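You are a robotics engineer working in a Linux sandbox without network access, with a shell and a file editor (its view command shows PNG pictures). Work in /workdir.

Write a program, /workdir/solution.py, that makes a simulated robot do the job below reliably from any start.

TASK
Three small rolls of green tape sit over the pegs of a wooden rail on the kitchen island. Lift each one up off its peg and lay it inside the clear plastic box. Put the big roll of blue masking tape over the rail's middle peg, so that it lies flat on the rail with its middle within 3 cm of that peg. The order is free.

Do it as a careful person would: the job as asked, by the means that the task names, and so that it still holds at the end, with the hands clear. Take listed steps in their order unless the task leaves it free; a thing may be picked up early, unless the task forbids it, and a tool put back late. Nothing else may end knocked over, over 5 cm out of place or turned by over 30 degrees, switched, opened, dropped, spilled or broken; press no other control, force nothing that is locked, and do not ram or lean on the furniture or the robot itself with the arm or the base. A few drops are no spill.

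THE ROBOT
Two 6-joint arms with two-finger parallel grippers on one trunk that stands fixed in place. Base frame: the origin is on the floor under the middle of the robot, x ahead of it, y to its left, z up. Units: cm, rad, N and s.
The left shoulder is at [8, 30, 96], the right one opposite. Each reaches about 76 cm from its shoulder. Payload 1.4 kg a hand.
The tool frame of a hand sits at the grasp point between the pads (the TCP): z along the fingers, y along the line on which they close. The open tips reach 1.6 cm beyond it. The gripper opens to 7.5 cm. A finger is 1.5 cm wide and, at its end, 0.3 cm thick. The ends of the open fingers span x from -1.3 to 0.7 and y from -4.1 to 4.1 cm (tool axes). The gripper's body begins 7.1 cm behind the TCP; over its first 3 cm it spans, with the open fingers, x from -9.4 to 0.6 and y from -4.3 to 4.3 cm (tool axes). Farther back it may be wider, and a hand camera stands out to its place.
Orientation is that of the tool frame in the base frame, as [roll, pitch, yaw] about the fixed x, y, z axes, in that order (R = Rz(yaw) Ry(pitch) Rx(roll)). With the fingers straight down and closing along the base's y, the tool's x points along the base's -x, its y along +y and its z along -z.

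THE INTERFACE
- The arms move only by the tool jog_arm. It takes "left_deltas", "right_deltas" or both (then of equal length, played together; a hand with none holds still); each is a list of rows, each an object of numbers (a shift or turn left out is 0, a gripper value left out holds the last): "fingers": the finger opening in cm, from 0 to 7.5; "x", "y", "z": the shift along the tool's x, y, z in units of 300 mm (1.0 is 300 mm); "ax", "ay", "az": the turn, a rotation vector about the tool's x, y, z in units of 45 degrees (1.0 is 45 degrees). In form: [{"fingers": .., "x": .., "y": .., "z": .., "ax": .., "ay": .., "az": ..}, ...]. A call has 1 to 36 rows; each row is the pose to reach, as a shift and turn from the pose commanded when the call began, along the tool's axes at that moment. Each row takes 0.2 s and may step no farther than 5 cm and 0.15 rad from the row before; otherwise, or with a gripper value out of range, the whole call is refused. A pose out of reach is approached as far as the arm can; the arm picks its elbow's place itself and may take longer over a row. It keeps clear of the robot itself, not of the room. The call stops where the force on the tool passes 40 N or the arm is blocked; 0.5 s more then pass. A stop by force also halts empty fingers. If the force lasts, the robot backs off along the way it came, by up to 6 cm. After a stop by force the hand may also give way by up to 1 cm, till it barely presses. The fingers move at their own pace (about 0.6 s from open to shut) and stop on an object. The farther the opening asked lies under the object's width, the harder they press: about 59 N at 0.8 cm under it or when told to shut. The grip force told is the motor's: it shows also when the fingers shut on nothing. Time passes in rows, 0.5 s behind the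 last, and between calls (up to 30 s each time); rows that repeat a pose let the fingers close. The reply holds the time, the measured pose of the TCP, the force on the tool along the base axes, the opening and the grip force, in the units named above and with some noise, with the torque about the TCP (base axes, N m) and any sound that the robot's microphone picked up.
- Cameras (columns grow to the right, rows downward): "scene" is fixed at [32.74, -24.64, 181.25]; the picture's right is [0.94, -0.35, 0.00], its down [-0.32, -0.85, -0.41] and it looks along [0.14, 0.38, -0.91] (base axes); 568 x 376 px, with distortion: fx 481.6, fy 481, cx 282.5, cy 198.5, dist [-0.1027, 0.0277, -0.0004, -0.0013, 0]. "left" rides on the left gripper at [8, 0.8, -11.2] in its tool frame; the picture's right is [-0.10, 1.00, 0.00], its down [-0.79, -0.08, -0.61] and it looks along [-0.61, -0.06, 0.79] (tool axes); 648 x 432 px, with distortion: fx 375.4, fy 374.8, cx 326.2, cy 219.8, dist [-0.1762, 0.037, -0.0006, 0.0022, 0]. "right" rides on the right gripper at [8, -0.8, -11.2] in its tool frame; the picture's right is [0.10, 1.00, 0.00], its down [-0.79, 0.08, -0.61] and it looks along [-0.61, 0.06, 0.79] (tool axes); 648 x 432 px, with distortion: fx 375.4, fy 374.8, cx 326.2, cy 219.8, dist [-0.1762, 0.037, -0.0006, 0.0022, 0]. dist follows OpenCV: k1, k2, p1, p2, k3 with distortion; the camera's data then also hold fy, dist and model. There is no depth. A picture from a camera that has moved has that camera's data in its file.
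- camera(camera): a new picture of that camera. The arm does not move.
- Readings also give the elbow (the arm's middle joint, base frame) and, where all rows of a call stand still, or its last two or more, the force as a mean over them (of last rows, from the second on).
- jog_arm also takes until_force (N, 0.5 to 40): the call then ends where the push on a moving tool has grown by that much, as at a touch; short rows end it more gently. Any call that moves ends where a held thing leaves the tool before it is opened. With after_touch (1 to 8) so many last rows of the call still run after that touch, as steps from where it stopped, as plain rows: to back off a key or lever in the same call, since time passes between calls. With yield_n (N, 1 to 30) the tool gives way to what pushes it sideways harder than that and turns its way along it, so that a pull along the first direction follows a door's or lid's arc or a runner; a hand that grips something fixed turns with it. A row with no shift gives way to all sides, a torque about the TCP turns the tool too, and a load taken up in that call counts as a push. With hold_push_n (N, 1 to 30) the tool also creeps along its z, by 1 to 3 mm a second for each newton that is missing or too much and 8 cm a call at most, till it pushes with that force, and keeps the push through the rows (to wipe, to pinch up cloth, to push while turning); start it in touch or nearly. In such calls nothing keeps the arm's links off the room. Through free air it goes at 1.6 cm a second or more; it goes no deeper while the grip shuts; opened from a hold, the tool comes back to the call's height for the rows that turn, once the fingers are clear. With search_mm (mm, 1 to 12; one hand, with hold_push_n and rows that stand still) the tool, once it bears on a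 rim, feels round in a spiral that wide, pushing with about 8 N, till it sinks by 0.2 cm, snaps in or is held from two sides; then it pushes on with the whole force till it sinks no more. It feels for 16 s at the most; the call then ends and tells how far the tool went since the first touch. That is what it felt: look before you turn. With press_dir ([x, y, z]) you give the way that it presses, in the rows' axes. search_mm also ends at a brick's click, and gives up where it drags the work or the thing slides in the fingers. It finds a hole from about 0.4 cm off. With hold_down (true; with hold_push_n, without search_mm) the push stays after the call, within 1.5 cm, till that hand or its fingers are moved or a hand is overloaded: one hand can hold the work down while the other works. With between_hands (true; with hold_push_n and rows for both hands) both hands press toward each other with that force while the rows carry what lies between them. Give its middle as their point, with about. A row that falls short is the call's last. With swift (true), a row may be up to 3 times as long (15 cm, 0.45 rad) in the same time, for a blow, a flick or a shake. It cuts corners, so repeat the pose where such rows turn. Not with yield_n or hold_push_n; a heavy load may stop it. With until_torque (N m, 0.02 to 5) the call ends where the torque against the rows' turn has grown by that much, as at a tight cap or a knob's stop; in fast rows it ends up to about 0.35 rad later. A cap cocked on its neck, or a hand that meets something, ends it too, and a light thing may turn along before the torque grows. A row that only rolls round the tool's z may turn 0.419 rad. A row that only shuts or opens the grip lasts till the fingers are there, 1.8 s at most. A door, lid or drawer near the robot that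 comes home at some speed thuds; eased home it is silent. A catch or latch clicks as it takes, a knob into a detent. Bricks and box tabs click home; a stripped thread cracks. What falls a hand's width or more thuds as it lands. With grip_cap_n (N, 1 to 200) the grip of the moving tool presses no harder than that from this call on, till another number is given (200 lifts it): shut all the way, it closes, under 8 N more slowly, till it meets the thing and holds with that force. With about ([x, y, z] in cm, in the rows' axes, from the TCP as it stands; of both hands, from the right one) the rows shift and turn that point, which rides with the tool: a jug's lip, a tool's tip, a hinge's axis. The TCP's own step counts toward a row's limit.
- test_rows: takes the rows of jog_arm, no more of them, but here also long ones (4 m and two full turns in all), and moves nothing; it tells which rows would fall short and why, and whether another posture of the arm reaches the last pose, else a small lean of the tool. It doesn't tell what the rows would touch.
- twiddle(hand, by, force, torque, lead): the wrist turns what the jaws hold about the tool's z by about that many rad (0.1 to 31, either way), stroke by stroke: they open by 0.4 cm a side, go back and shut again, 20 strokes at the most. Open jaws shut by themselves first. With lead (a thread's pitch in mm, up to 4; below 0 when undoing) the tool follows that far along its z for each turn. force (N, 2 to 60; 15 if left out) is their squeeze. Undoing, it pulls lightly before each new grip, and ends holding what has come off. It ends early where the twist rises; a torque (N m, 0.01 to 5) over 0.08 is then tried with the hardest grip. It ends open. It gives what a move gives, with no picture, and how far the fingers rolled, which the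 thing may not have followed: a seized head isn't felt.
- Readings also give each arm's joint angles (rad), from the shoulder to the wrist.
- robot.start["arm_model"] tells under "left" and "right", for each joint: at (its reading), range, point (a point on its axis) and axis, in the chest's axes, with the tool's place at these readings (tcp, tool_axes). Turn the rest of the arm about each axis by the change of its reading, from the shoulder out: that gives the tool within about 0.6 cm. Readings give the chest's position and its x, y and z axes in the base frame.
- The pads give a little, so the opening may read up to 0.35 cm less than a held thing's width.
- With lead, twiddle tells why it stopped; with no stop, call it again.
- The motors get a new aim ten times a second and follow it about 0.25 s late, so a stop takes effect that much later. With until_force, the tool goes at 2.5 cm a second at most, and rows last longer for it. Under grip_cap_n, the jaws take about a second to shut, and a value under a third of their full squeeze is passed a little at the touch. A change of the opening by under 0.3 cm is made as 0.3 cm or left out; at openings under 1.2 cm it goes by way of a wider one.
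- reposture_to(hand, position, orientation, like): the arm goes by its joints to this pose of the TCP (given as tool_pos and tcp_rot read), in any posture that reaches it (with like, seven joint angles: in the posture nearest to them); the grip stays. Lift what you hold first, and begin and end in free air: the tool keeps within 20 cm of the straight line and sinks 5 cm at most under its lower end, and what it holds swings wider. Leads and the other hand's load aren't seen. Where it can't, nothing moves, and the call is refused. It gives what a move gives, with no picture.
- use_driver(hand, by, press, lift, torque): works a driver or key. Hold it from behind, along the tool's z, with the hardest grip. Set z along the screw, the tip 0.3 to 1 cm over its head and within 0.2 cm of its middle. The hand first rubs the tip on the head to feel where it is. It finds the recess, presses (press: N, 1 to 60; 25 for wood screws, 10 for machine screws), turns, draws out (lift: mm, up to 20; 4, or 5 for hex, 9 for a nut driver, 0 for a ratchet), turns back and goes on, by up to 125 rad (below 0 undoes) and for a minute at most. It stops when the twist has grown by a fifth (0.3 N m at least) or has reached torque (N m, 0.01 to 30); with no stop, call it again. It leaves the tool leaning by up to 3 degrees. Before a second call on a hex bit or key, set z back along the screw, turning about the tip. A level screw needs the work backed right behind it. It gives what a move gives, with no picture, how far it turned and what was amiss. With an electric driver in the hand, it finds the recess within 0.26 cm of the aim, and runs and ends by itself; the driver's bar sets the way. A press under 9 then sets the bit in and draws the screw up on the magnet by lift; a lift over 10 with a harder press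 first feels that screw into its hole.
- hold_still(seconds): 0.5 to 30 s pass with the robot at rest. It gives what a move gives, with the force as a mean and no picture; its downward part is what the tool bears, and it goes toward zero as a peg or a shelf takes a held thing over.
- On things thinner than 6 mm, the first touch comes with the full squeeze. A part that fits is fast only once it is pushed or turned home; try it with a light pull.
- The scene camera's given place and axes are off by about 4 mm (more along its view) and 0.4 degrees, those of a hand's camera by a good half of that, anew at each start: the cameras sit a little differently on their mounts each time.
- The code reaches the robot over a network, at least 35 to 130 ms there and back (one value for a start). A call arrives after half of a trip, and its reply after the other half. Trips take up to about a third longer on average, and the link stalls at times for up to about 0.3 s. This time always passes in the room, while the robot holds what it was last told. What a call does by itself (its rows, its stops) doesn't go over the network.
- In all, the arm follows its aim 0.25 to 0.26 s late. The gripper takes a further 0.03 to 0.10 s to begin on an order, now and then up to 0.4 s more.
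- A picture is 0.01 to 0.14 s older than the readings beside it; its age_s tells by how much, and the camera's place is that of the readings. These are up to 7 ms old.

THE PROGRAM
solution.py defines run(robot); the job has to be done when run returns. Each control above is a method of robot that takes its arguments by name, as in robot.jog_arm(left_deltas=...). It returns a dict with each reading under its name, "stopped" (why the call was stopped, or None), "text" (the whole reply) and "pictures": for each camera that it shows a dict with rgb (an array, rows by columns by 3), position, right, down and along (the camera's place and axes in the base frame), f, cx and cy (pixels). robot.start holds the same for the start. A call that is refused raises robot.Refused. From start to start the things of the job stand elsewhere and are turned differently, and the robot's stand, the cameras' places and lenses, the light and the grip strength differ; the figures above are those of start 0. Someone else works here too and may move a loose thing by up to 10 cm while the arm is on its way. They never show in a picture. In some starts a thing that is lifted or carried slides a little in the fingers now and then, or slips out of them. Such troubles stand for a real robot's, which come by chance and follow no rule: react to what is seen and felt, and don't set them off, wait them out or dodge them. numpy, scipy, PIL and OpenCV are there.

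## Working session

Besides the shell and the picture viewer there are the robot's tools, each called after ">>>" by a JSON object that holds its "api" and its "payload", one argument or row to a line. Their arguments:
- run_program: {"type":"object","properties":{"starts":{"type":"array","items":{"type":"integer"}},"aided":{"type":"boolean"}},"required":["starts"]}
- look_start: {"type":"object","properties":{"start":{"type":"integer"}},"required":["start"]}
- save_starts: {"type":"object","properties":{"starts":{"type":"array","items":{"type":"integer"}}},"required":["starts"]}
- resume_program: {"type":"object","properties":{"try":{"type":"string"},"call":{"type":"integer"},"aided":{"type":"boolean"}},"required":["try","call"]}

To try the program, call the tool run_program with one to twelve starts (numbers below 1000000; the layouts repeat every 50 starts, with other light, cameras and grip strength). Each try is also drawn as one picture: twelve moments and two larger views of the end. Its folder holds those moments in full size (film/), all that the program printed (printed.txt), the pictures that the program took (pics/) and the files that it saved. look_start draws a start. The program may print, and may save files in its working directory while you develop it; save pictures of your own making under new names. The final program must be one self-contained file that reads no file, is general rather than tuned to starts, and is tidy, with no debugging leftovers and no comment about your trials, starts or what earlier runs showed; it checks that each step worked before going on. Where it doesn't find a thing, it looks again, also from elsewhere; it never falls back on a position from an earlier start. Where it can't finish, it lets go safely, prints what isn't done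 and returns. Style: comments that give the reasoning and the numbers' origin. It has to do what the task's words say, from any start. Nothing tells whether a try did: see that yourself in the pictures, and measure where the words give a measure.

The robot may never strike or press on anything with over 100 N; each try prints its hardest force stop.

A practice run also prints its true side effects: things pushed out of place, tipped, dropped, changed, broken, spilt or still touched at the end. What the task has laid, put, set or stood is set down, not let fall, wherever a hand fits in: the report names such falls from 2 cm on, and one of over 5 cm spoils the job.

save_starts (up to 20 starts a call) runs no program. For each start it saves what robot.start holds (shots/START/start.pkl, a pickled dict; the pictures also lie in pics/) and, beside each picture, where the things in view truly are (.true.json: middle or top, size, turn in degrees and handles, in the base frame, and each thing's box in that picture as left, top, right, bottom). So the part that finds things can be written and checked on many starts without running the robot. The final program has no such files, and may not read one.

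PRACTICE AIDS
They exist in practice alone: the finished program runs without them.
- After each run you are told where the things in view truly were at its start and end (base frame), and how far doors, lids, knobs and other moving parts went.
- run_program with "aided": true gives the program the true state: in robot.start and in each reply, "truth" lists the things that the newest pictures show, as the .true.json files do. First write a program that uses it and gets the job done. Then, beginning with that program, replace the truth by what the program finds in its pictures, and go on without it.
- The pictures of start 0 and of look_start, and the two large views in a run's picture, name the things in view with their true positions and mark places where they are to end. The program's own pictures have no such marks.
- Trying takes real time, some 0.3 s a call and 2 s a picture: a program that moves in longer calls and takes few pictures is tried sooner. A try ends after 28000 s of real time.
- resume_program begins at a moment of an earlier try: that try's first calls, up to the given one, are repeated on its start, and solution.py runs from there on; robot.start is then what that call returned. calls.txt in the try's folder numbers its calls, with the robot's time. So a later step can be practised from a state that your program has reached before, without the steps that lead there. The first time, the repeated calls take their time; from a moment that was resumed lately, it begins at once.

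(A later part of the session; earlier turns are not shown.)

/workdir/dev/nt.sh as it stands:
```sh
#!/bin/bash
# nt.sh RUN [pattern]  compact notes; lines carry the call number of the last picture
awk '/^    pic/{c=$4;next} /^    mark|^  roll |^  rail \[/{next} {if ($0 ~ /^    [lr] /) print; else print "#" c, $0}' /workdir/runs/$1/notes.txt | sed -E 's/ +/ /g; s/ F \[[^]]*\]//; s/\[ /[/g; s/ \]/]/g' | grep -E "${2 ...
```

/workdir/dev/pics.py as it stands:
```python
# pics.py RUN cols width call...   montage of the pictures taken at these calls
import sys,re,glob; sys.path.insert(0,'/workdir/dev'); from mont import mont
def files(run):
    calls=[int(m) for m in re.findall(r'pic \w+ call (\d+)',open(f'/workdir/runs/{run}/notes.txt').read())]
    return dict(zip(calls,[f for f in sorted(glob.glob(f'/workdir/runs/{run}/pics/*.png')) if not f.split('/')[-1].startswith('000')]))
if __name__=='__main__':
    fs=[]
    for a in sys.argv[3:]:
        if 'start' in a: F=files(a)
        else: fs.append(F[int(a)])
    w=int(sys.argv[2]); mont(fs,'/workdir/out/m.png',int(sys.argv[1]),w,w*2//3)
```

>>> {"api": "run_program", "payload": {
  "starts": [24,36,37,38,40,41,42,43,44,45,47,49],
  "aided": true
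}}

```text
start 24: the program ran to its end; ended at 365 s after 220 calls; force stops 0; side effects: none; picture: runs/019_start24/film.png
truly, at the start (base frame, cm): insulating tape middle [62.0, 17.8, 93.5], turned -90.0 degrees; food box top [43.0, -6.1, 89.2], turned -92.0 degrees; insulating tape middle [62.0, 1.8, 93.5], turned -90.0 degrees; insulating tape middle [62.0, 9.8, 93.5], turned -90.0 degrees; masking tape roll middle [42.6, 14.9, 90.6], turned -48.0 degrees; dowelled rail middle [62.0, 9.8, 90.7], turned -90.0 degrees; soft-face mallet middle [50.5, -26.7, 90.6], turned 0.0 degrees; food box middle [43.0, -6.1, 91.8], turned -92.0 degrees; dowel 1 middle [62.0, 17.8, 93.8], slid to 0.0 (shut -0.1, open 1.5); dowel 2 middle [62.0, 9.8, 93.8], slid to 0.0 (shut -0.1, open 1.5); dowel 3 middle [62.0, 1.8, 93.8], slid to 0.0 (shut -0.1, open 1.5)
truly, at the end (base frame, cm): insulating tape middle [43.2, -9.9, 90.1], turned -93.0 degrees; food box top [43.4, -6.2, 89.2], turned -91.0 degrees; insulating tape middle [43.6, -2.7, 90.1], turned -122.0 degrees; insulating tape middle [43.7, -6.3, 92.0], turned -87.0 degrees; masking tape roll middle [62.2, 9.6, 94.4], turned -55.0 degrees; dowelled rail middle [62.0, 9.8, 90.7], turned -90.0 degrees; soft-face mallet middle [50.5, -26.7, 90.6], turned 0.0 degrees
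truly, parts that move: dowel 1 slides from -1 (shut) to 15 (open) mm: 0 at the start, 0 to 0 on the way, 0 at the end; dowel 2 slides from -1 (shut) to 15 (open) mm: 0 at the start, 0 to 0 on the way, 0 at the end; dowel 3 slides from -1 (shut) to 15 (open) mm: 0 at the start, 0 to 0 on the way, 0 at the end
Done.

start 36: the program ran to its end; ended at 390 s after 219 calls; force stops 0; side effects: none; picture: runs/019_start36/film.png
truly, at the start (base frame, cm): insulating tape middle [57.0, 11.8, 93.5], turned -90.0 degrees; food box top [41.6, -5.2, 89.2], turned -29.0 degrees; insulating tape middle [57.0, -4.2, 93.5], turned -90.0 degrees; insulating tape middle [57.0, 3.8, 93.5], turned -90.0 degrees; masking tape roll middle [38.0, 13.6, 90.6], turned 42.0 degrees; dowelled rail middle [57.0, 3.8, 90.7], turned -90.0 degrees; dowel 1 middle [57.0, 11.8, 93.8], slid to 0.0 (shut -0.1, open 1.5); soft-face mallet middle [45.5, -32.7, 90.6], turned 0.0 degrees; dowel 2 middle [57.0, 3.8, 93.8], slid to 0.0 (shut -0.1, open 1.5); food box middle [41.6, -5.2, 91.8], turned -29.0 degrees; dowel 3 middle [57.0, -4.2, 93.8], slid to 0.0 (shut -0.1, open 1.5)
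truly, at the end (base frame, cm): insulating tape middle [44.7, -7.2, 90.1], turned -152.0 degrees; food box top [41.6, -5.2, 89.2], turned -29.0 degrees; insulating tape middle [41.5, -5.4, 92.0], turned -96.0 degrees; insulating tape middle [38.5, -3.6, 90.1], turned 131.0 degrees; masking tape roll middle [56.9, 3.6, 94.4], turned 32.0 degrees; dowelled rail middle [57.0, 3.8, 90.7], turned -90.0 degrees; soft-face mallet middle [45.5, -32.7, 90.6], turned 0.0 degrees
truly, parts that move: dowel 1 slides from -1 (shut) to 15 (open) mm: 0 at the start, 0 to 0 on the way, 0 at the end; dowel 2 slides from -1 (shut) to 15 (open) mm: 0 at the start, 0 to 0 on the way, 0 at the end; dowel 3 slides from -1 (shut) to 15 (open) mm: 0 at the start, 0 to 0 on the way, 0 at the end
Done.

start 37: the program ran to its end; ended at 360 s after 219 calls; force stops 0; side effects: none; picture: runs/019_start37/film.png
truly, at the start (base frame, cm): insulating tape middle [62.0, -6.2, 93.5], turned -90.0 degrees; food box top [49.5, -34.8, 89.2], turned -10.0 degrees; insulating tape middle [62.0, -22.2, 93.5], turned -90.0 degrees; insulating tape middle [62.0, -14.2, 93.5], turned -90.0 degrees; masking tape roll middle [44.5, -20.3, 90.6], turned -173.0 degrees; dowelled rail middle [62.0, -14.2, 90.7], turned -90.0 degrees; food box middle [49.5, -34.8, 91.8], turned -10.0 degrees; dowel 3 middle [62.0, -22.2, 93.8], slid to 0.0 (shut -0.1, open 1.5); dowel 2 middle [62.0, -14.2, 93.8], slid to 0.0 (shut -0.1, open 1.5); soft-face mallet middle [50.5, -50.7, 90.6], turned 0.0 degrees
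truly, at the end (base frame, cm): insulating tape middle [53.2, -35.5, 90.1], turned -76.0 degrees; food box top [49.5, -34.8, 89.2], turned -10.0 degrees; insulating tape middle [46.0, -33.9, 90.1], turned -37.0 degrees; insulating tape middle [49.8, -34.6, 92.0], turned -74.0 degrees; masking tape roll middle [63.2, -13.3, 94.4], turned -163.0 degrees; dowelled rail middle [62.0, -14.2, 90.7], turned -90.0 degrees; food box middle [49.5, -34.8, 91.8], turned -10.0 degrees; soft-face mallet middle [50.5, -50.7, 90.6], turned 0.0 degrees
truly, parts that move: dowel 3 slides from -1 (shut) to 15 (open) mm: 0 at the start, 0 to 0 on the way, 0 at the end; dowel 2 slides from -1 (shut) to 15 (open) mm: 0 at the start, 0 to 0 on the way, 0 at the end; dowel 1 slides from -1 (shut) to 15 (open) mm: 0 at the start, 0 to 0 on the way, 0 at the end
Done.

start 38: the program ran to its end; ended at 395 s after 237 calls; force stops 0; side effects: none; picture: runs/019_start38/film.png
truly, at the start (base frame, cm): insulating tape middle [57.0, 14.7, 93.5], turned -90.0 degrees; food box top [41.8, -11.8, 89.2], turned 162.0 degrees; insulating tape middle [57.0, -1.3, 93.5], turned -90.0 degrees; insulating tape middle [57.0, 6.7, 93.5], turned -90.0 degrees; masking tape roll middle [41.4, 22.4, 90.6], turned -145.0 degrees; dowelled rail middle [57.0, 6.7, 90.7], turned -90.0 degrees; dowel 1 middle [57.0, 14.7, 93.8], slid to 0.0 (shut -0.1, open 1.5); dowel 2 middle [57.0, 6.7, 93.8], slid to 0.0 (shut -0.1, open 1.5); soft-face mallet middle [45.5, -29.8, 90.6], turned 0.0 degrees; food box middle [41.8, -11.8, 91.8], turned 162.0 degrees; dowel 3 middle [57.0, -1.3, 93.8], slid to 0.0 (shut -0.1, open 1.5)
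truly, at the end (base frame, cm): insulating tape middle [45.1, -12.7, 90.1], turned -76.0 degrees; food box top [41.9, -11.5, 89.2], turned 161.0 degrees; insulating tape middle [42.3, -11.1, 92.0], turned -65.0 degrees; insulating tape middle [38.5, -10.2, 90.1], turned 8.0 degrees; masking tape roll middle [57.0, 6.5, 94.4], turned -159.0 degrees; dowelled rail middle [57.0, 6.7, 90.7], turned -90.0 degrees; soft-face mallet middle [45.5, -29.8, 90.6], turned 0.0 degrees; food box middle [41.9, -11.5, 91.8], turned 161.0 degrees
truly, parts that move: dowel 1 slides from -1 (shut) to 15 (open) mm: 0 at the start, 0 to 0 on the way, 0 at the end; dowel 2 slides from -1 (shut) to 15 (open) mm: 0 at the start, 0 to 0 on the way, 0 at the end; dowel 3 slides from -1 (shut) to 15 (open) mm: 0 at the start, 0 to 0 on the way, 0 at the end; near island cabinet top drawer slides from 0 (shut) to 460 (open) mm: 0 at the start, 0 to 0 on the way, 0 at the end
Looking again: the green roll isn't where it was expected.
Done.

start 40: the program crashed; ended at 92 s after 49 calls; force stops 0; side effects: fit e d1 insulating tape2 is still touched; picture: runs/019_start40/film.png
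truly, at the start (base frame, cm): insulating tape middle [62.0, 17.7, 93.5], turned -90.0 degrees; food box top [43.1, -9.6, 89.2], turned 106.0 degrees; insulating tape middle [62.0, 1.7, 93.5], turned -90.0 degrees; insulating tape middle [62.0, 9.7, 93.5], turned -90.0 degrees; masking tape roll middle [51.0, 20.2, 90.6], turned -105.0 degrees; dowelled rail middle [62.0, 9.7, 90.7], turned -90.0 degrees; food box middle [43.1, -9.6, 91.8], turned 106.0 degrees; soft-face mallet middle [50.5, -26.8, 90.6], turned 0.0 degrees; dowel 1 middle [62.0, 17.7, 93.8], slid to 0.0 (shut -0.1, open 1.5); dowel 2 middle [62.0, 9.7, 93.8], slid to 0.0 (shut -0.1, open 1.5); dowel 3 middle [62.0, 1.7, 93.8], slid to 0.0 (shut -0.1, open 1.5)
truly, at the end (base frame, cm): insulating tape middle [62.0, 17.7, 93.5], turned -90.0 degrees; food box top [43.1, -9.6, 89.2], turned 106.0 degrees; insulating tape middle [62.2, -11.5, 89.7], turned -94.0 degrees; insulating tape middle [62.0, 9.7, 93.5], turned -90.0 degrees; masking tape roll middle [51.0, 20.2, 90.6], turned -105.0 degrees; dowelled rail middle [62.0, 9.7, 90.7], turned -90.0 degrees; soft-face mallet middle [50.5, -26.8, 90.6], turned 0.0 degrees; dowel 3 middle [62.0, 1.7, 93.8], slid to 0.0 (shut -0.1, open 1.5); food box middle [43.1, -9.6, 91.8], turned 106.0 degrees; dowel 2 middle [62.0, 9.7, 93.8], slid to 0.0 (shut -0.1, open 1.5); dowel 1 middle [62.0, 17.7, 93.8], slid to 0.0 (shut -0.1, open 1.5)
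truly, parts that move: dowel 1 slides from -1 (shut) to 15 (open) mm: 0 at the start, 0 to 0 on the way, 0 at the end; dowel 2 slides from -1 (shut) to 15 (open) mm: 0 at the start, 0 to 0 on the way, 0 at the end; dowel 3 slides from -1 (shut) to 15 (open) mm: 0 at the start, 0 to 0 on the way, 0 at the end
Looking again: the green roll isn't where it was expected.
Traceback (most recent call last):
  File "solution.py", line 1674, in run
    job.step()
    ~~~~~~~~^^
  File "solution.py", line 1642, in step
    self.take(target, grip, goals, plan)
    ~~~~~~~~~^^^^^^^^^^^^^^^^^^^^^^^^^^^
  File "solution.py", line 1459, in take
    seen = self.confirm(arm.sight(self.scene.rolls), seen, 1.5)
  File "solution.py", line 1412, in confirm
    raise Trouble(f"the {guess.roll.name} isn't where it was expected")
<run_path>.Trouble: the green roll isn't where it was expected

During handling of the above exception, another exception occurred:

Traceback (most recent call last):
  File "solution.py", line 1712, in run
    try: _run(_Spy(robot))
         ~~~~^^^^^^^^^^^^^
  File "solution.py", line 1682, in run
    arm.doubt_again()
    ~~~~~~~~~~~~~~~^^
  File "solution.py", line 725, in doubt_again
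    self.doubt = self.doubt + 0.5 * self.first_doubt()
                                    ~~~~~~~~~~~~~~~~^^
  File "solution.py", line 717, in first_doubt
    posture = self.solve(at_height(self.pivots[1] + [37, 0, 0], 90), hand_axes(0.0, 0.0))
  File "solution.py", line 703, in solve
    raise Trouble("a pose is out of reach")
<run_path>.Trouble: a pose is out of reach

start 41: the program ran to its end; ended at 357 s after 211 calls; force stops 0; side effects: none; picture: runs/019_start41/film.png
truly, at the start (base frame, cm): insulating tape middle [62.0, 22.8, 93.5], turned -90.0 degrees; food box top [47.5, -2.4, 89.2], turned 46.0 degrees; insulating tape middle [62.0, 6.8, 93.5], turned -90.0 degrees; insulating tape middle [62.0, 14.8, 93.5], turned -90.0 degrees; masking tape roll middle [51.0, 17.2, 90.6], turned -112.0 degrees; dowelled rail middle [62.0, 14.8, 90.7], turned -90.0 degrees; soft-face mallet middle [50.5, -21.7, 90.6], turned 0.0 degrees; food box middle [47.5, -2.4, 91.8], turned 46.0 degrees; dowel 1 middle [62.0, 22.8, 93.8], slid to 0.0 (shut -0.1, open 1.5); dowel 2 middle [62.0, 14.8, 93.8], slid to 0.0 (shut -0.1, open 1.5); dowel 3 middle [62.0, 6.8, 93.8], slid to 0.0 (shut -0.1, open 1.5)
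truly, at the end (base frame, cm): insulating tape middle [50.7, 0.2, 90.1], turned -131.0 degrees; food box top [47.8, -2.5, 89.2], turned 46.0 degrees; insulating tape middle [48.1, -2.2, 92.0], turned -139.0 degrees; insulating tape middle [45.7, -5.0, 90.1], turned -141.0 degrees; masking tape roll middle [62.0, 14.5, 94.4], turned -121.0 degrees; dowelled rail middle [62.0, 14.8, 90.7], turned -90.0 degrees; dowel 1 middle [62.0, 22.8, 93.8], slid to 0.0 (shut -0.1, open 1.5)
truly, parts that move: dowel 1 slides from -1 (shut) to 15 (open) mm: 0 at the start, 0 to 0 on the way, 0 at the end; dowel 2 slides from -1 (shut) to 15 (open) mm: 0 at the start, 0 to 0 on the way, 0 at the end; dowel 3 slides from -1 (shut) to 15 (open) mm: 0 at the start, 0 to 0 on the way, 0 at the end
Done.

start 42: the program ran to its end; ended at 405 s after 242 calls; force stops 0; side effects: none; picture: runs/019_start42/film.png
truly, at the start (base frame, cm): insulating tape middle [67.0, 38.8, 93.5], turned -90.0 degrees; food box top [50.7, 12.3, 89.2], turned -107.0 degrees; insulating tape middle [67.0, 22.8, 93.5], turned -90.0 degrees; insulating tape middle [67.0, 30.8, 93.5], turned -90.0 degrees; masking tape roll middle [50.3, 41.4, 90.6], turned -46.0 degrees; dowelled rail middle [67.0, 30.8, 90.7], turned -90.0 degrees; food box middle [50.7, 12.3, 91.8], turned -107.0 degrees; dowel 2 middle [67.0, 30.8, 93.8], slid to 0.0 (shut -0.1, open 1.5); dowel 3 middle [67.0, 22.8, 93.8], slid to 0.0 (shut -0.1, open 1.5); dowel 1 middle [67.0, 38.8, 93.8], slid to 0.0 (shut -0.1, open 1.5); soft-face mallet middle [55.5, -5.7, 90.6], turned 0.0 degrees
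truly, at the end (base frame, cm): insulating tape middle [49.7, 8.1, 90.1], turned 141.0 degrees; food box top [50.9, 11.6, 89.2], turned -110.0 degrees; insulating tape middle [51.2, 11.5, 92.0], turned -120.0 degrees; insulating tape middle [52.4, 14.8, 90.1], turned -70.0 degrees; masking tape roll middle [67.1, 30.8, 94.4], turned -50.0 degrees; dowelled rail middle [67.0, 30.8, 90.7], turned -90.0 degrees; dowel 1 middle [67.0, 38.8, 93.8], slid to 0.0 (shut -0.1, open 1.5)
truly, parts that move: dowel 2 slides from -1 (shut) to 15 (open) mm: 0 at the start, 0 to 0 on the way, 0 at the end; dowel 3 slides from -1 (shut) to 15 (open) mm: 0 at the start, 0 to 0 on the way, 0 at the end; dowel 1 slides from -1 (shut) to 15 (open) mm: 0 at the start, 0 to 0 on the way, 0 at the end
Looking again: the green roll isn't where it was expected.
Looking again: the left arm was stopped on its way.
Looking again: the roll has slipped out of the fingers.
Done.

start 43: the program ran to its end; ended at 349 s after 210 calls; force stops 0; side effects: none; picture: runs/019_start43/film.png
truly, at the start (base frame, cm): insulating tape middle [67.0, 32.4, 93.5], turned -90.0 degrees; food box top [55.2, 5.5, 89.2], turned 66.0 degrees; insulating tape middle [67.0, 16.4, 93.5], turned -90.0 degrees; insulating tape middle [67.0, 24.4, 93.5], turned -90.0 degrees; masking tape roll middle [49.8, 29.5, 90.6], turned 62.0 degrees; dowelled rail middle [67.0, 24.4, 90.7], turned -90.0 degrees; food box middle [55.2, 5.5, 91.8], turned 66.0 degrees; dowel 1 middle [67.0, 32.4, 93.8], slid to 0.0 (shut -0.1, open 1.5); dowel 2 middle [67.0, 24.4, 93.8], slid to 0.0 (shut -0.1, open 1.5); soft-face mallet middle [55.5, -12.1, 90.6], turned 0.0 degrees; dowel 3 middle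 [67.0, 16.4, 93.8], slid to 0.0 (shut -0.1, open 1.5)
truly, at the end (base frame, cm): insulating tape middle [57.1, 8.4, 90.1], turned -78.0 degrees; food box top [55.4, 5.4, 89.2], turned 65.0 degrees; insulating tape middle [55.6, 5.1, 92.0], turned -101.0 degrees; insulating tape middle [54.1, 1.9, 90.1], turned -131.0 degrees; masking tape roll middle [67.1, 24.7, 94.4], turned 45.0 degrees; dowelled rail middle [67.0, 24.4, 90.7], turned -90.0 degrees
truly, parts that move: dowel 1 slides from -1 (shut) to 15 (open) mm: 0 at the start, 0 to 0 on the way, 0 at the end; dowel 2 slides from -1 (shut) to 15 (open) mm: 0 at the start, 0 to 0 on the way, 0 at the end; dowel 3 slides from -1 (shut) to 15 (open) mm: 0 at the start, 0 to 0 on the way, 0 at the end; near island cabinet top drawer slides from 0 (shut) to 460 (open) mm: 0 at the start, 0 to 0 on the way, 0 at the end
Done.

start 44: the program ran to its end; ended at 375 s after 223 calls; force stops 0; side effects: none; picture: runs/019_start44/film.png
truly, at the start (base frame, cm): insulating tape middle [62.0, 28.9, 93.5], turned -90.0 degrees; food box top [49.3, 2.2, 89.2], turned -75.0 degrees; insulating tape middle [62.0, 12.9, 93.5], turned -90.0 degrees; insulating tape middle [62.0, 20.9, 93.5], turned -90.0 degrees; masking tape roll middle [49.5, 19.5, 90.6], turned -114.0 degrees; dowelled rail middle [62.0, 20.9, 90.7], turned -90.0 degrees; dowel 1 middle [62.0, 28.9, 93.8], slid to 0.0 (shut -0.1, open 1.5); soft-face mallet middle [50.5, -15.6, 90.6], turned 0.0 degrees; dowel 2 middle [62.0, 20.9, 93.8], slid to 0.0 (shut -0.1, open 1.5); food box middle [49.3, 2.2, 91.8], turned -75.0 degrees; dowel 3 middle [62.0, 12.9, 93.8], slid to 0.0 (shut -0.1, open 1.5)
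truly, at the end (base frame, cm): insulating tape middle [50.7, -1.0, 90.1], turned -77.0 degrees; food box top [49.8, 2.4, 89.2], turned -74.0 degrees; insulating tape middle [50.0, 2.4, 92.0], turned -105.0 degrees; insulating tape middle [49.0, 5.8, 90.1], turned -79.0 degrees; masking tape roll middle [62.3, 20.8, 94.4], turned -99.0 degrees; dowelled rail middle [62.0, 20.9, 90.7], turned -90.0 degrees; dowel 1 middle [62.0, 28.9, 93.8], slid to 0.0 (shut -0.1, open 1.5)
truly, parts that move: dowel 1 slides from -1 (shut) to 15 (open) mm: 0 at the start, 0 to 0 on the way, 0 at the end; dowel 2 slides from -1 (shut) to 15 (open) mm: 0 at the start, 0 to 0 on the way, 0 at the end; dowel 3 slides from -1 (shut) to 15 (open) mm: 0 at the start, 0 to 0 on the way, 0 at the end; near island cabinet top drawer slides from 0 (shut) to 460 (open) mm: 0 at the start, 0 to 0 on the way, 0 at the end
Done.

start 45: the program ran to its end; ended at 368 s after 218 calls; force stops 0; side effects: none; picture: runs/019_start45/film.png
truly, at the start (base frame, cm): insulating tape middle [67.0, 2.6, 93.5], turned -90.0 degrees; food box top [46.5, -25.7, 89.2], turned -90.0 degrees; insulating tape middle [67.0, -13.4, 93.5], turned -90.0 degrees; insulating tape middle [67.0, -5.4, 93.5], turned -90.0 degrees; masking tape roll middle [51.4, 0.3, 90.6], turned 122.0 degrees; dowelled rail middle [67.0, -5.4, 90.7], turned -90.0 degrees; food box middle [46.5, -25.7, 91.8], turned -90.0 degrees; soft-face mallet middle [55.5, -41.9, 90.6], turned 0.0 degrees; dowel 3 middle [67.0, -13.4, 93.8], slid to 0.0 (shut -0.1, open 1.5); dowel 2 middle [67.0, -5.4, 93.8], slid to 0.0 (shut -0.1, open 1.5)
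truly, at the end (base frame, cm): insulating tape middle [46.7, -22.0, 90.1], turned -125.0 degrees; food box top [46.7, -25.7, 89.2], turned -90.0 degrees; insulating tape middle [47.0, -29.4, 90.1], turned -165.0 degrees; insulating tape middle [47.1, -25.8, 92.0], turned -114.0 degrees; masking tape roll middle [66.8, -4.6, 94.4], turned 123.0 degrees; dowelled rail middle [67.0, -5.4, 90.7], turned -90.0 degrees; food box middle [46.7, -25.7, 91.8], turned -90.0 degrees; soft-face mallet middle [55.5, -41.9, 90.6], turned 0.0 degrees
truly, parts that move: dowel 3 slides from -1 (shut) to 15 (open) mm: 0 at the start, 0 to 0 on the way, 0 at the end; dowel 2 slides from -1 (shut) to 15 (open) mm: 0 at the start, 0 to 0 on the way, 0 at the end; dowel 1 slides from -1 (shut) to 15 (open) mm: 0 at the start, 0 to 0 on the way, 0 at the end
Done.

start 47: the program ran to its end; ended at 618 s after 337 calls; force stops 0; side effects: none; picture: runs/019_start47/film.png
truly, at the start (base frame, cm): insulating tape middle [62.0, 4.9, 93.5], turned -90.0 degrees; food box top [47.9, -14.7, 89.2], turned 57.0 degrees; insulating tape middle [62.0, -11.1, 93.5], turned -90.0 degrees; insulating tape middle [62.0, -3.1, 93.5], turned -90.0 degrees; masking tape roll middle [44.6, 2.4, 90.6], turned 87.0 degrees; dowelled rail middle [62.0, -3.1, 90.7], turned -90.0 degrees; food box middle [47.9, -14.7, 91.8], turned 57.0 degrees; soft-face mallet middle [50.5, -39.6, 90.6], turned 0.0 degrees; dowel 3 middle [62.0, -11.1, 93.8], slid to 0.0 (shut -0.1, open 1.5); dowel 1 middle [62.0, 4.9, 93.8], slid to 0.0 (shut -0.1, open 1.5); dowel 2 middle [62.0, -3.1, 93.8], slid to 0.0 (shut -0.1, open 1.5)
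truly, at the end (base frame, cm): insulating tape middle [48.4, -15.1, 92.0], turned -22.0 degrees; food box top [48.2, -14.8, 89.2], turned 59.0 degrees; insulating tape middle [46.4, -17.9, 90.1], turned -141.0 degrees; insulating tape middle [50.2, -11.9, 90.1], turned -72.0 degrees; masking tape roll middle [62.5, -2.4, 94.4], turned 57.0 degrees; dowelled rail middle [62.0, -3.1, 90.7], turned -90.0 degrees; soft-face mallet middle [50.5, -39.6, 90.6], turned 0.0 degrees; food box middle [48.2, -14.8, 91.8], turned 59.0 degrees
truly, parts that move: dowel 3 slides from -1 (shut) to 15 (open) mm: 0 at the start, 0 to 0 on the way, 0 at the end; dowel 1 slides from -1 (shut) to 15 (open) mm: 0 at the start, 0 to 0 on the way, 0 at the end; dowel 2 slides from -1 (shut) to 15 (open) mm: 0 at the start, 0 to 0 on the way, 0 at the end
Looking again: the roll has slipped out of the fingers.
Looking again: the green roll isn't where it was expected.
Looking again: the green roll isn't where it was expected.
Looking again: the green roll isn't where it was expected.
Looking again: the roll has slipped out of the fingers.
Looking again: the green roll can't be laid from this hold.
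Done.

start 49: the program ran to its end; ended at 558 s after 324 calls; force stops 0; side effects: none; picture: runs/019_start49/film.png
truly, at the start (base frame, cm): insulating tape middle [62.0, 6.4, 93.5], turned -90.0 degrees; food box top [49.7, -12.2, 89.2], turned 111.0 degrees; insulating tape middle [62.0, -9.6, 93.5], turned -90.0 degrees; insulating tape middle [62.0, -1.6, 93.5], turned -90.0 degrees; masking tape roll middle [51.4, 12.2, 90.6], turned -125.0 degrees; dowelled rail middle [62.0, -1.6, 90.7], turned -90.0 degrees; food box middle [49.7, -12.2, 91.8], turned 111.0 degrees; soft-face mallet middle [50.5, -38.1, 90.6], turned 0.0 degrees; dowel 3 middle [62.0, -9.6, 93.8], slid to 0.0 (shut -0.1, open 1.5); dowel 1 middle [62.0, 6.4, 93.8], slid to 0.0 (shut -0.1, open 1.5); dowel 2 middle [62.0, -1.6, 93.8], slid to 0.0 (shut -0.1, open 1.5)
truly, at the end (base frame, cm): insulating tape middle [51.2, -15.9, 90.1], turned -98.0 degrees; food box top [49.8, -12.3, 89.2], turned 111.0 degrees; insulating tape middle [48.7, -9.0, 90.1], turned -142.0 degrees; insulating tape middle [50.2, -12.4, 92.0], turned -51.0 degrees; masking tape roll middle [61.5, -1.2, 94.4], turned 174.0 degrees; dowelled rail middle [62.0, -1.6, 90.7], turned -90.0 degrees; soft-face mallet middle [50.5, -38.1, 90.6], turned 0.0 degrees; food box middle [49.8, -12.3, 91.8], turned 111.0 degrees
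truly, parts that move: dowel 3 slides from -1 (shut) to 15 (open) mm: 0 at the start, 0 to 0 on the way, 0 at the end; dowel 1 slides from -1 (shut) to 15 (open) mm: 0 at the start, 0 to 0 on the way, 0 at the end; dowel 2 slides from -1 (shut) to 15 (open) mm: 0 at the start, 0 to 0 on the way, 0 at the end
Looking again: the rail isn't where it was expected.
Looking again: the rail isn't where it was expected.
Looking again: the blue roll isn't where it was expected.
Done.
```

```bash
cd /workdir; dev/nt.sh 019_start40 'TRUTH|TAKE|LAY|TROUBLE|confirm|learn|MISSING|SHORT|!!' | cut -c1-170; echo; dev/nt.sh 019_start42 | grep -B14 -A12 "TROUBLE the left arm" | grep -v learn | cut -c1-200
```

```text
#5 TRUTH insu [62.0, 17.7, 93.5] y-90 t0 | insu [62.0, 1.7, 93.5] y-90 t0 | insu [62.0, 9.7, 93.5] y-90 t0 | mask [51.0, 20.2, 90.6] y-105 t0 | dowe [62.0, 9.7, 90.7] y-9
#7 learn 3.43 [0.99 1. 0.99 0.99] [0.51 -6.77 9.4 -10.39 0.81 0.34] [-1.31 -0. -0.14]
#7 confirm [62.12 1.67 93.59] [0.09 -0.04 0.04] [0. 0.] 0.98
#7 TAKE right green roll [62.02 1.7 93.55] cost 1.45 hold [-0.78 0. 0.85] pitch 60.00 az 39.50 goal [60. -12. 88.85]
#11 learn 3.09 [0.94 0.94 0.97] [0.78 -5.93 9.14 -11.33 1.11 0.55] [-2.12 -0.3 -0.43]
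#11 confirm [61.95 1.65 93.65] [-0.16 -0.02 0.06] [0.01 -0.01] 0.72
#14 confirm [62.5 1.84 93.72] [0.55 0.2 0.07] [-0. -0.] 0.81
#17 learn 3.23 [0.96 0.98] [0.77 -5.47 8.53 -10.11 1.11 0.46] [-2.68 -0.5 -0.65]
#17 confirm [62.19 1.77 93.61] [-0.31 -0.07 -0.11] [0.01 0.] 0.95
#17 !! stops so far: 1
#17 !! stopped in row 6 (right hand): the arm was blocked; the commanded pose is now the measured one
 r 6 at [63.01 2.06 101.15] lag [-0.04 0.15 1.67] gap 5.98 stopped in row 6 (right hand): the arm was blocked; the commanded pose is now the measured one SHORT
#27 LAY [60. -12. 88.85] cost 1.17 tilt 10.00 az 38.72
#27 !! stops so far: 1
#29 learn 0.97 [0.99] [0.66 -5.39 8.22 -10.6 1. 0.47] [-2.73 -0.57 -0.56]
#29 !! stops so far: 1
#29 !! stops so far: 1
#29 !! stops so far: 1
#29 !! stops so far: 1
#29 !! stops so far: 1
#29 !! stops so far: 1
#29 !! stops so far: 1
#29 !! stops so far: 1
#38 !! stops so far: 1
#38 !! stops so far: 1
#38 !! stops so far: 1
#38 !! stops so far: 1
#43 TRUTH insu [62.0, 17.7, 93.5] y-90 t0 | insu [61.2, -11.8, 89.7] y-94 t0 | insu [62.0, 9.7, 93.5] y-90 t0 | mask [51.0, 20.2, 90.6] y-105 t0 | dowe [62.0, 9.7, 90.7] 
#43 !! stops so far: 1
#45 learn 2.99 [0.99 0.99 0.99] [0.66 -5.72 7.66 -12.73 1.05 0.76] [-2.75 -0.65 0.19]
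#45 confirm [61.13 -11.85 89.68] [0. -0.04 -0.12] [-0. 0.] 1.00
#45 TAKE right green roll [61.13 -11.81 89.8] cost 0.88 hold [-0.67 -2.3 1.06] pitch 45.00 az 28.26 goal [42.19 -6.17 89.2]
#45 !! stops so far: 1
#45 !! stops so far: 1
#45 !! stops so far: 1
#49 learn 6.30 [0.91 0.96 0.93] [0.62 -4.95 8.62 -10.99 1.72 1.1] [-4.06 -0.53 -0.27]
#49 confirm [64.11 -11.25 91.83] [2.98 0.6 2.15] [0.44 0.39] 0.39
#49 TROUBLE the green roll isn't where it was expected

#51 confirm [58.49 37.35 89.87] [-0.15 0.14 0.06] [-0. -0.] 0.89
 l 4 at [57.75 35.05 92.36] lag [-0.07 -0.02 -0.68] gap 4.14 
 l 5 at [57.81 35.1 91.59] lag [-0.05 -0.04 -0.2] gap 4.14 
 l 3 at [57.76 35.13 91.57] lag [-0.11 -0.03 0.27] gap 4.14 
 l 3 at [57.76 35.11 91.28] lag [-0.11 -0.06 0.45] gap 4.14 
 l 2 at [57.73 35.11 91.07] lag [-0.14 -0.06 0.41] gap 4.14 
#51 grasp miss [-0.05 0.03 -0.04]
 l 7 at [57.9 35.1 90.99] lag [0.03 -0.07 0.34] gap 1.48 
 l 10 at [57.8 34.97 99.45] lag [-0.1 0.04 0.33] gap 1.48 
#59 hold [-0.22 -0.11 -0.03] [0.01 -0.] 0.95 gap 1.48
#59 LAY [51.24 15.5 89.2] cost 0.15 tilt 0.00 az -17.77
#59 !! stopped in row 9 (left hand): the held thing left the tool; the commanded pose is now the measured one
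 l 14 at [49.47 18.34 103.84] lag [3.04 3.63 3.33] gap 0.07 stopped in row 9 (left hand): the held thing left the tool; the commanded pose is now the measured one SHORT
#59 TROUBLE the left arm was stopped on its way
#59 TROUBLE the roll has slipped out of the fingers
 l 20 at [24.08 45.93 104.13] lag [0.08 -0.07 0.13] gap 7.51 
#62 boxes 1.97/0.95 0.89/0.51 0.76/0.39
#62 TRUTH insu [59.3, 20.3, 89.7] y152 t0 | insu [67.0, 22.8, 93.5] y-90 t0 | insu [67.0, 30.8, 93.5] y-90 t0 | mask [50.3, 41.4, 90.6] y-46 t0 | dowe [67.0, 30.8, 90.7] y-90 t0 | food [50.7, 11.7, 91
 l 20 at [57.91 35.57 102.35] lag [-0.12 0.25 0.36] gap 7.51 
#64 confirm [66.38 30.67 93.55] [0. 0.05 0.] [-0. 0.] 0.96
#64 TAKE left green roll [66.38 30.62 93.55] cost 0.91 hold [-0.69 0. 0.98] pitch 50.00 az -29.41 goal [54. 30. 88.85]
 l 10 at [65.63 31.33 99.65] lag [-0.16 0.32 0.43] gap 7.51 
 l 2 at [65.87 31.1 98.01] lag [-0.08 0.36 0.42] gap 7.51 
#67 confirm [66.4 30.75 93.65] [0.02 0.08 0.09] [0. -0.] 0.88
```

```bash
cd /workdir; dev/nt.sh 019_start49 'TRUTH|TAKE|LAY|TROUBLE|rail seen|MISSING' | tail -n 22 | sed -E 's/insu \[[^|]*\| //g' | cut -c1-170; echo; dev/nt.sh 019_start47 'TRUTH|TAKE|LAY|TROUBLE|MISSING|hold \[.*gap|lay miss' | sed -E 's/(mask|dowe) \[[^|]*\| //g; s/ y-?[0-9]+ t/ t/g' | cut -c1-150 | sed -n '1,200p' | awk '/TROUBLE/{n++} n<6{print}' | grep -B4 -A2 TROUBLE
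```

```text
#193 TAKE left blue roll [51.13 13.24 90.65] cost 0.78 hold [-0.05 -4.15 1.04] pitch 55.00 az -20.37 goal [61.5 -0.3 92.6]
#203 LAY [61.5 -0.3 92.6] cost 0.03 tilt 0.00 az -38.63
#205 rail seen [0.1 -8.3 0.] -2.86 0.89
#205 TROUBLE the rail isn't where it was expected
#206 LAY [48. 8. 88.85] cost 0.75 tilt 0.00 az -47.64
#224 TRUTH mask [48.4, 6.6, 90.6] y-150 t0 | dowe [62.0, -1.6, 90.7] y-90 t0 | food [49.8, -12.3, 91.8] y111 t0 |
#226 TAKE left blue roll [48.09 7.68 90.65] cost 0.97 hold [-0.05 -4.15 1.04] pitch 55.00 az -27.93 goal [61.2 -0.3 92.6]
#235 LAY [61.2 -0.3 92.6] cost 0.02 tilt 0.00 az -38.76
#237 rail seen [0.4 -7.7 0.] -2.86 0.81
#237 TROUBLE the rail isn't where it was expected
#238 LAY [48. 8. 88.85] cost 0.75 tilt 0.00 az -47.64
#258 TRUTH mask [49.1, 6.5, 90.6] y-174 t0 | dowe [62.0, -1.6, 90.7] y-90 t0 | food [49.8, -12.3, 91.8] y111 t0 |
#260 TAKE left blue roll [48.8 7.59 90.65] cost 0.90 hold [-0.42 4.15 1.16] pitch 25.00 az -17.63 goal [52. 20. 88.85]
#264 TROUBLE the blue roll isn't where it was expected
#267 TRUTH mask [53.7, 14.6, 90.6] y-170 t0 | dowe [62.0, -1.6, 90.7] y-90 t0 | food [49.8, -12.3, 91.8] y111 t0 |
#269 TAKE left blue roll [53.38 15.59 90.65] cost 0.72 hold [-0.36 4.15 1.13] pitch 30.00 az -16.91 goal [56. 28. 88.85]
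#278 LAY [56. 28. 88.85] cost 0.69 tilt 0.00 az -2.28
#297 TRUTH mask [56.6, 27.0, 90.6] y-153 t0 | dowe [62.0, -1.6, 90.7] y-90 t0 | food [49.8, -12.3, 91.8] y111 t0 |
#299 TAKE left blue roll [56.31 28.02 90.65] cost 0.77 hold [-0.05 -4.15 1.04] pitch 55.00 az -2.24 goal [61.5 -0.3 92.6]
#309 LAY [61.5 -0.3 92.6] cost 0.75 tilt 10.00 az -28.63
#311 rail seen [1. -0.5 0.] -5.73 0.84
#324 TRUTH mask [61.5, -1.2, 94.4] y174 t0 | dowe [62.0, -1.6, 90.7] y-90 t0 | food [49.8, -12.3, 91.8] y111 t0 |

#5 TRUTH insu [62.0, 4.9, 93.5] t0 | insu [62.0, -11.1, 93.5] t0 | insu [62.0, -3.1, 93.5] t0 | food [47.9, -14.7, 91.8] t0 |
#7 TAKE left green roll [62.2 4.97 93.55] cost 2.03 hold [-0.69 0. 0.98] pitch 50.00 az -44.02 goal [48. 12. 88.85]
#18 hold [0.15 0.02 0.45] [-0.01 0.] 0.89 gap 5.94
#18 LAY [54. 0. 88.85] cost 2.08 tilt 10.00 az -42.17
#18 TROUBLE the roll has slipped out of the fingers
#21 TRUTH insu [51.9, -0.8, 89.7] t0 | insu [62.0, -11.1, 93.5] t0 | insu [62.0, -3.1, 93.5] t0 | food [47.9, -14.7, 91.8] t0 |
#23 TAKE right green roll [52. -0.7 89.8] cost 3.44 hold [-0.66 -2.3 1.11] pitch 40.00 az -17.51 goal [49.87 -11.64 89.2]
#27 TROUBLE the green roll isn't where it was expected
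#30 TRUTH insu [51.9, -0.8, 89.7] t0 | insu [62.0, -11.1, 93.5] t0 | insu [62.0, -3.1, 93.5] t0 | food [47.9, -14.7, 91.8] t0 |
#32 TAKE left green roll [62.13 -3.05 93.55] cost 2.53 hold [-0.74 0. 0.92] pitch 55.00 az -50.50 goal [52. 12. 88.85]
--
#135 hold [-0.03 0.04 0.03] [-0. 0.] 0.95 gap 1.43
#135 lay miss [0.15 0.28 -0.08] lag [-0.3 0.21 1.75]
#153 TRUTH insu [51.9, -0.8, 89.7] t0 | insu [46.2, -17.7, 90.1] t0 | insu [50.0, -11.7, 90.1] t0 | food [48.0, -14.6, 91.8] t0 |
#155 TAKE left green roll [52. -0.69 89.8] cost 1.35 hold [-0.64 2.3 1.17] pitch 35.00 az -13.72 goal [48.13 -14.56 91.1]
#159 TROUBLE the green roll isn't where it was expected
#162 TRUTH insu [51.9, -0.8, 89.7] t0 | insu [46.2, -17.7, 90.1] t0 | insu [50.0, -11.7, 90.1] t0 | food [48.0, -14.6, 91.8] t0 |
#164 TAKE left green roll [52.01 -0.69 89.8] cost 1.36 hold [-0.64 2.3 1.17] pitch 35.00 az -13.71 goal [48.13 -14.56 91.1]
#168 TROUBLE the green roll isn't where it was expected
#171 TRUTH insu [51.9, -0.8, 89.7] t0 | insu [46.2, -17.7, 90.1] t0 | insu [50.0, -11.7, 90.1] t0 | food [48.0, -14.6, 91.8] t0 |
#173 TAKE left green roll [51.99 -0.69 89.8] cost 1.08 hold [-0.52 0. 1.14] pitch 35.00 az -23.72 goal [52. 12. 88.85]
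--
#185 hold [0.03 0.05 -0.03] [0. -0.] 0.97 gap 6.09
#185 lay miss [0.43 -0.02 -0.16] lag [0.21 -0.21 1.57]
#203 TRUTH insu [51.8, 11.8, 89.7] t0 | insu [46.2, -17.7, 90.1] t0 | insu [50.0, -11.7, 90.1] t0 | food [48.0, -14.6, 91.8] t0 |
#205 TAKE left green roll [52.01 11.98 89.8] cost 0.54 hold [-0.67 2.3 1.06] pitch 45.00 az -21.40 goal [48.14 -14.56 91.1]
#215 TROUBLE the roll has slipped out of the fingers
#218 TRUTH insu [52.9, 12.3, 89.7] t0 | insu [46.2, -17.7, 90.1] t0 | insu [50.0, -11.7, 90.1] t0 | food [48.0, -14.6, 91.8] t0 |
#220 TAKE left green roll [53.14 12.49 89.8] cost 0.54 hold [-0.67 2.3 1.06] pitch 45.00 az -20.39 goal [48.13 -14.56 91.1]
```

```bash
cd /workdir; python3 dev/pics.py 4 440 019_start40 7 11 14 49 019_start47 27 159 168 019_start49 205; grep -E "^    (mark|learn|pic)|confirm" runs/019_start40/notes.txt | sed -E 's/ +/ /g' | cut -c1-130 | tail -n 36;  grep -A8 -E "call (27|159)$" runs/019_start47/notes.txt | sed -E 's/ +/ /g' | cut -c1-150
```

```text
 pic right call 11
 mark g [62.02 1.7 93.55] [0.74 0.06 0.77] [0.02 0.01] 0.67
 mark g [62.05 9.69 93.55] [ 0.51 -0.28 0.81] [0.01 0. ] 0.67
 mark g [62.08 17.68 93.55] [0.6 0. 0.75] [0.01 0.02] 0.72
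 learn 3.09 [0.94 0.94 0.97] [ 0.78 -5.93 9.14 -11.33 1.11 0.55] [-2.12 -0.3 -0.43]
 confirm [61.95 1.65 93.65] [-0.16 -0.02 0.06] [ 0.01 -0.01] 0.72
 pic right call 14
 mark g [62.02 1.7 93.55] [-0.58 -1.2 0.65] [-0.04 0.01] 0.63
 mark g [62.05 9.69 93.55] [-0.69 -2.27 0.5 ] [0.02 0.04] 0.58
 mark g [62.08 17.68 93.55] [0.34 0.08 0.15] [0.01 0.03] 0.62
 confirm [62.5 1.84 93.72] [0.55 0.2 0.07] [-0. -0.] 0.81
 pic right call 17
 mark g [62.02 1.7 93.55] [0.93 0.4 0.75] [-0.01 -0.01] 0.95
 mark g [62.05 9.69 93.55] [0.86 0.39 0.81] [-0.01 -0.01] 0.65
 mark g [62.08 17.68 93.55] [0.85 0.5 0.84] [-0.01 0. ] 0.65
 learn 3.23 [0.96 0.98] [ 0.77 -5.47 8.53 -10.11 1.11 0.46] [-2.68 -0.5 -0.65]
 confirm [62.19 1.77 93.61] [-0.31 -0.07 -0.11] [0.01 0. ] 0.95
 pic right call 27
 pic right call 29
 mark g [62.05 9.69 93.55] [-0.31 0.17 -0.57] [0.02 0.01] 0.83
 mark g [62.08 17.68 93.55] [-0.2 0.98 -0.71] [ 0.01 -0.01] 0.60
 learn 0.97 [0.99] [ 0.66 -5.39 8.22 -10.6 1. 0.47] [-2.73 -0.57 -0.56]
 pic right call 38
 pic scene call 43
 pic right call 45
 mark g [ 61.13 -11.81 89.8 ] [-1.58 -0.38 -2.27] [0.05 0.02] 1.00
 mark g [62.05 9.7 93.55] [-1.54 -0.19 -2.66] [0.05 0.01] 0.95
 mark g [62.08 17.68 93.55] [-1.54 -0.02 -2.84] [0.05 0.01] 0.82
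 learn 2.99 [0.99 0.99 0.99] [ 0.66 -5.72 7.66 -12.73 1.05 0.76] [-2.75 -0.65 0.19]
 confirm [ 61.13 -11.85 89.68] [ 0. -0.04 -0.12] [-0. 0.] 1.00
 pic right call 49
 mark g [ 61.13 -11.81 89.8 ] [2.58 0.46 2.67] [-0.06 -0.02] 0.96
 mark g [62.05 9.7 93.55] [1.59 0.09 3.1 ] [-0.06 -0.01] 0.90
 mark g [62.08 17.68 93.55] [1.73 0.38 3.14] [-0.03 -0.03] 0.66
 learn 6.30 [0.91 0.96 0.93] [ 0.62 -4.95 8.62 -10.99 1.72 1.1 ] [-4.06 -0.53 -0.27]
 confirm [ 64.11 -11.25 91.83] [2.98 0.6 2.15] [0.44 0.39] 0.39
 pic right call 27
 mark g [62.13 -3.05 93.55] [ 2.09 -0.6 -0.1 ] [0.02 0.02] 0.93
 mark g [ 62.07 -11.06 93.55] [ 0.16 -0.15 0.27] [-0.01 0. ] 0.00
 mark g [52. -0.7 89.8] [0.29 0.01 0.19] [ 0. -0.01] 0.29
 learn 4.80 [0.7] [ 0.13 2.22 -1.34 4.78 -1.08 -1.27] [ 0.41 -0.04 0.46]
 confirm [50.96 -0.37 89.97] [-0.99 0.32 0.16] [ 0. -0.02] 0.29
TROUBLE the green roll isn't where it was expected
 r 9 at [ 48.78 -2.67 100.83] lag [-0.2 0.4 -0.08] F [-3.1 -2.4 -2.6] gap 4.20 
 r 26 at [ 23.83 -45.78 104.09] lag [-0.16 0.22 0.08] F [0.3 1.4 1. ] gap 7.50 
--
 pic left call 159
 mark g [ 50.07 -11.54 90.15] [0.1 0.29 0.1 ] [ 0. -0.] 0.64
 mark g [52. -0.69 89.8 ] [0.08 0.26 0.1 ] [ 0. -0.01] 0.52
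 confirm [52.09 -0.43 89.9 ] [ 0.41 0.16 -0.24] [ 0. -0.01] 0.52
TROUBLE the green roll isn't where it was expected
 l 7 at [ 51.45 2.14 100.81] lag [-0.09 -0.01 0.4 ] F [-6. 4.7 -3.1] gap 4.20 
 l 28 at [ 23.88 46.02 104.3 ] lag [-0.12 0.01 0.31] F [-0.6 0.4 2.5] gap 7.50 
 pic scene call 162
 boxes 1.96/0.99 1.07/0.63 0.45/0.08
```

View /workdir/out/m.png

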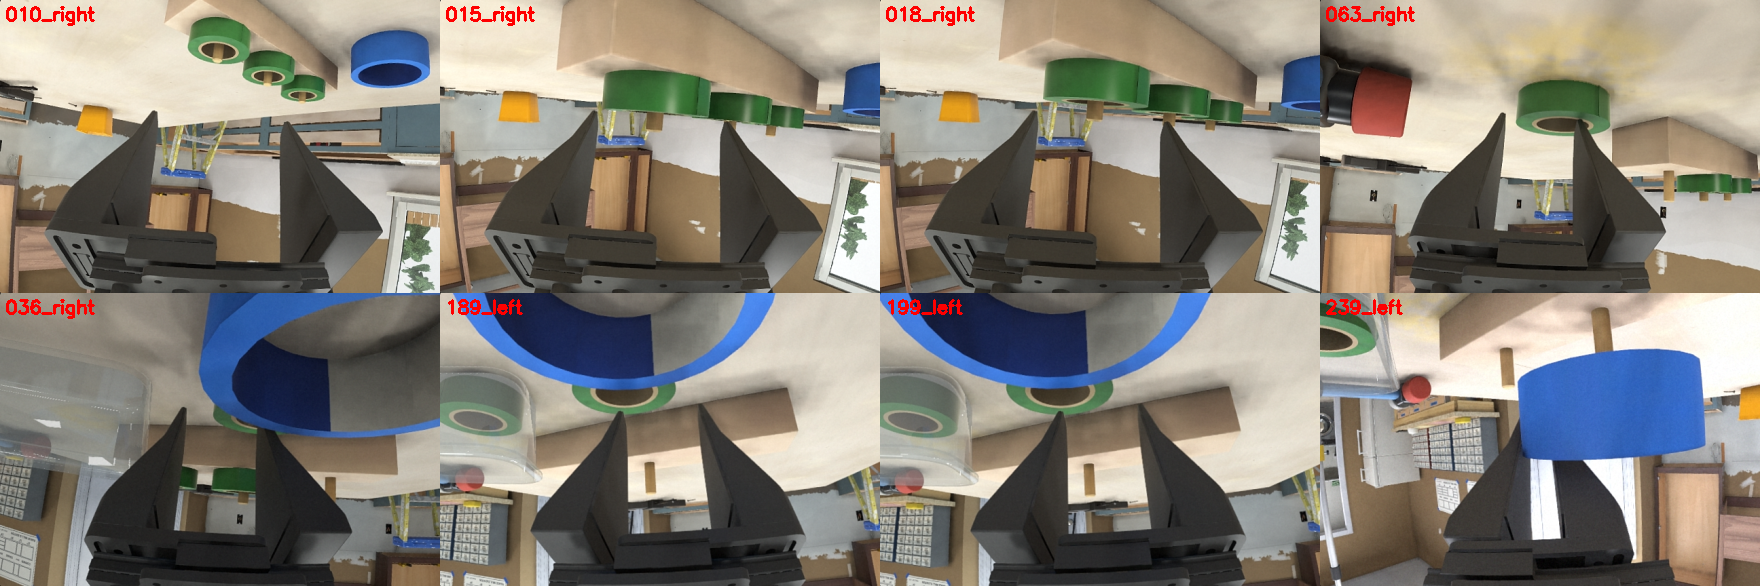

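```bash
cd /workdir; cat > dev/t_play.py <<'E'
import re,glob,pickle,numpy as np,os,cv2
W,H=330,170; ims=[]; big=[]
for d in sorted(glob.glob('runs/01[789]_start*')):
    V={c:x for _,_,c,x in pickle.load(open(d+'/views.pkl','rb'))}
    pts={'left':[],'right':[]}; call=None
    for l in open(d+'/notes.txt'):
        m=re.match(r'\s+pic (\w+) call (\d+)',l)
        if m: call=int(m[2])
        m=re.match(r'\s+learn ([\d.]+) \[.*?\] \[(.*?)\] \[(.*?)\]',l)
        if m:
            e=np.array(m[2].split(),float); x=V[call]
            pts[x['side']].append((np.degrees(np.arccos(-x['axes'][2,2])),e[1:4].sum(),float(m[1]),*np.array(m[3].split(),float)))
    for s,p in pts.items():
        if len(p)>5:
            p=np.array(p); lo,hi=p[p[:,0]<28,1],p[p[:,0]>42,1]
            big.append((d[5:],s[0],len(p),np.median(p[:,1]),(np.median(lo)-np.median(hi)) if len(lo) and len(hi) else np.nan,p[:,1].std(),p[1:,2].max(),np.ptp(p[:,3])))
B=np.array([b[2:] for b in big],float)
print('n',len(B)); 
for k,n in enumerate(['n','median','steep-flat','std','max norm','x drift']): print(n,np.nanpercentile(B[:,k],[0,10,50,90,100]).round(2))
for b in sorted(big,key=lambda b:-b[6])[:8]: print(b[0],b[1],np.round(b[2:],1))
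E
python3 dev/t_play.py; python3 - <<'E'
import pickle,numpy as np
for _,_,c,x in pickle.load(open('/workdir/runs/019_start40/views.pkl','rb')): print(c,x['tcp'].round(1),np.degrees(np.arccos(-x['axes'][2,2])).round())
E
grep -n "joint angles" runs/019_start40/calls.txt | head -3; sed -n '44,50p' runs/019_start40/calls.txt | cut -c1-200
```

```text
n 43
n [ 6.   7.2 18.  22.  25. ]
median [-7.76 -1.35  1.92  4.04  5.56]
steep-flat [-0.69 -0.43 -0.17 -0.    0.22]
std [0.1  0.13 0.19 0.31 1.24]
max norm [0.79 0.94 1.32 2.06 6.3 ]
x drift [0.17 0.32 0.53 0.88 2.75]
019_start40 r [ 6.  -7.8  nan  1.2  6.3  2.7]
017_start19 l [23.   1.9 -0.2  0.2  4.9  0.8]
019_start47 r [10.   5.6 -0.2  0.2  4.8  1.1]
017_start39 r [25.  -4.4 -0.3  0.4  2.9  1.7]
019_start43 l [19.   1.1 -0.   0.2  2.1  0.6]
018_start35 l [ 6.  -4.7  nan  0.2  1.9  0.7]
018_start27 l [21.   3.6  0.1  0.2  1.8  0.6]
019_start24 r [ 8.   5.1 -0.1  0.2  1.8  0.5]
7 [ 54.6  -4.7 102.4] 40.0
11 [61.6  1.2 96.7] 59.0
14 [61.   1.1 96.7] 59.0
17 [61.7  1.2 99.3] 62.0
27 [ 63.    2.1 101.2] 63.0
29 [ 59.6 -12.1  98.2] 49.0
38 [ 59.9 -12.2  91. ] 53.0
45 [ 53.2 -16.2 101.8] 34.0
49 [ 61.7 -14.1  95. ] 46.0
44 86.0 s jog_arm
45 86.1 s camera
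46 89.3 s jog_arm
47 90.5 s jog_arm
48 91.9 s jog_arm
49 92.0 s camera
```

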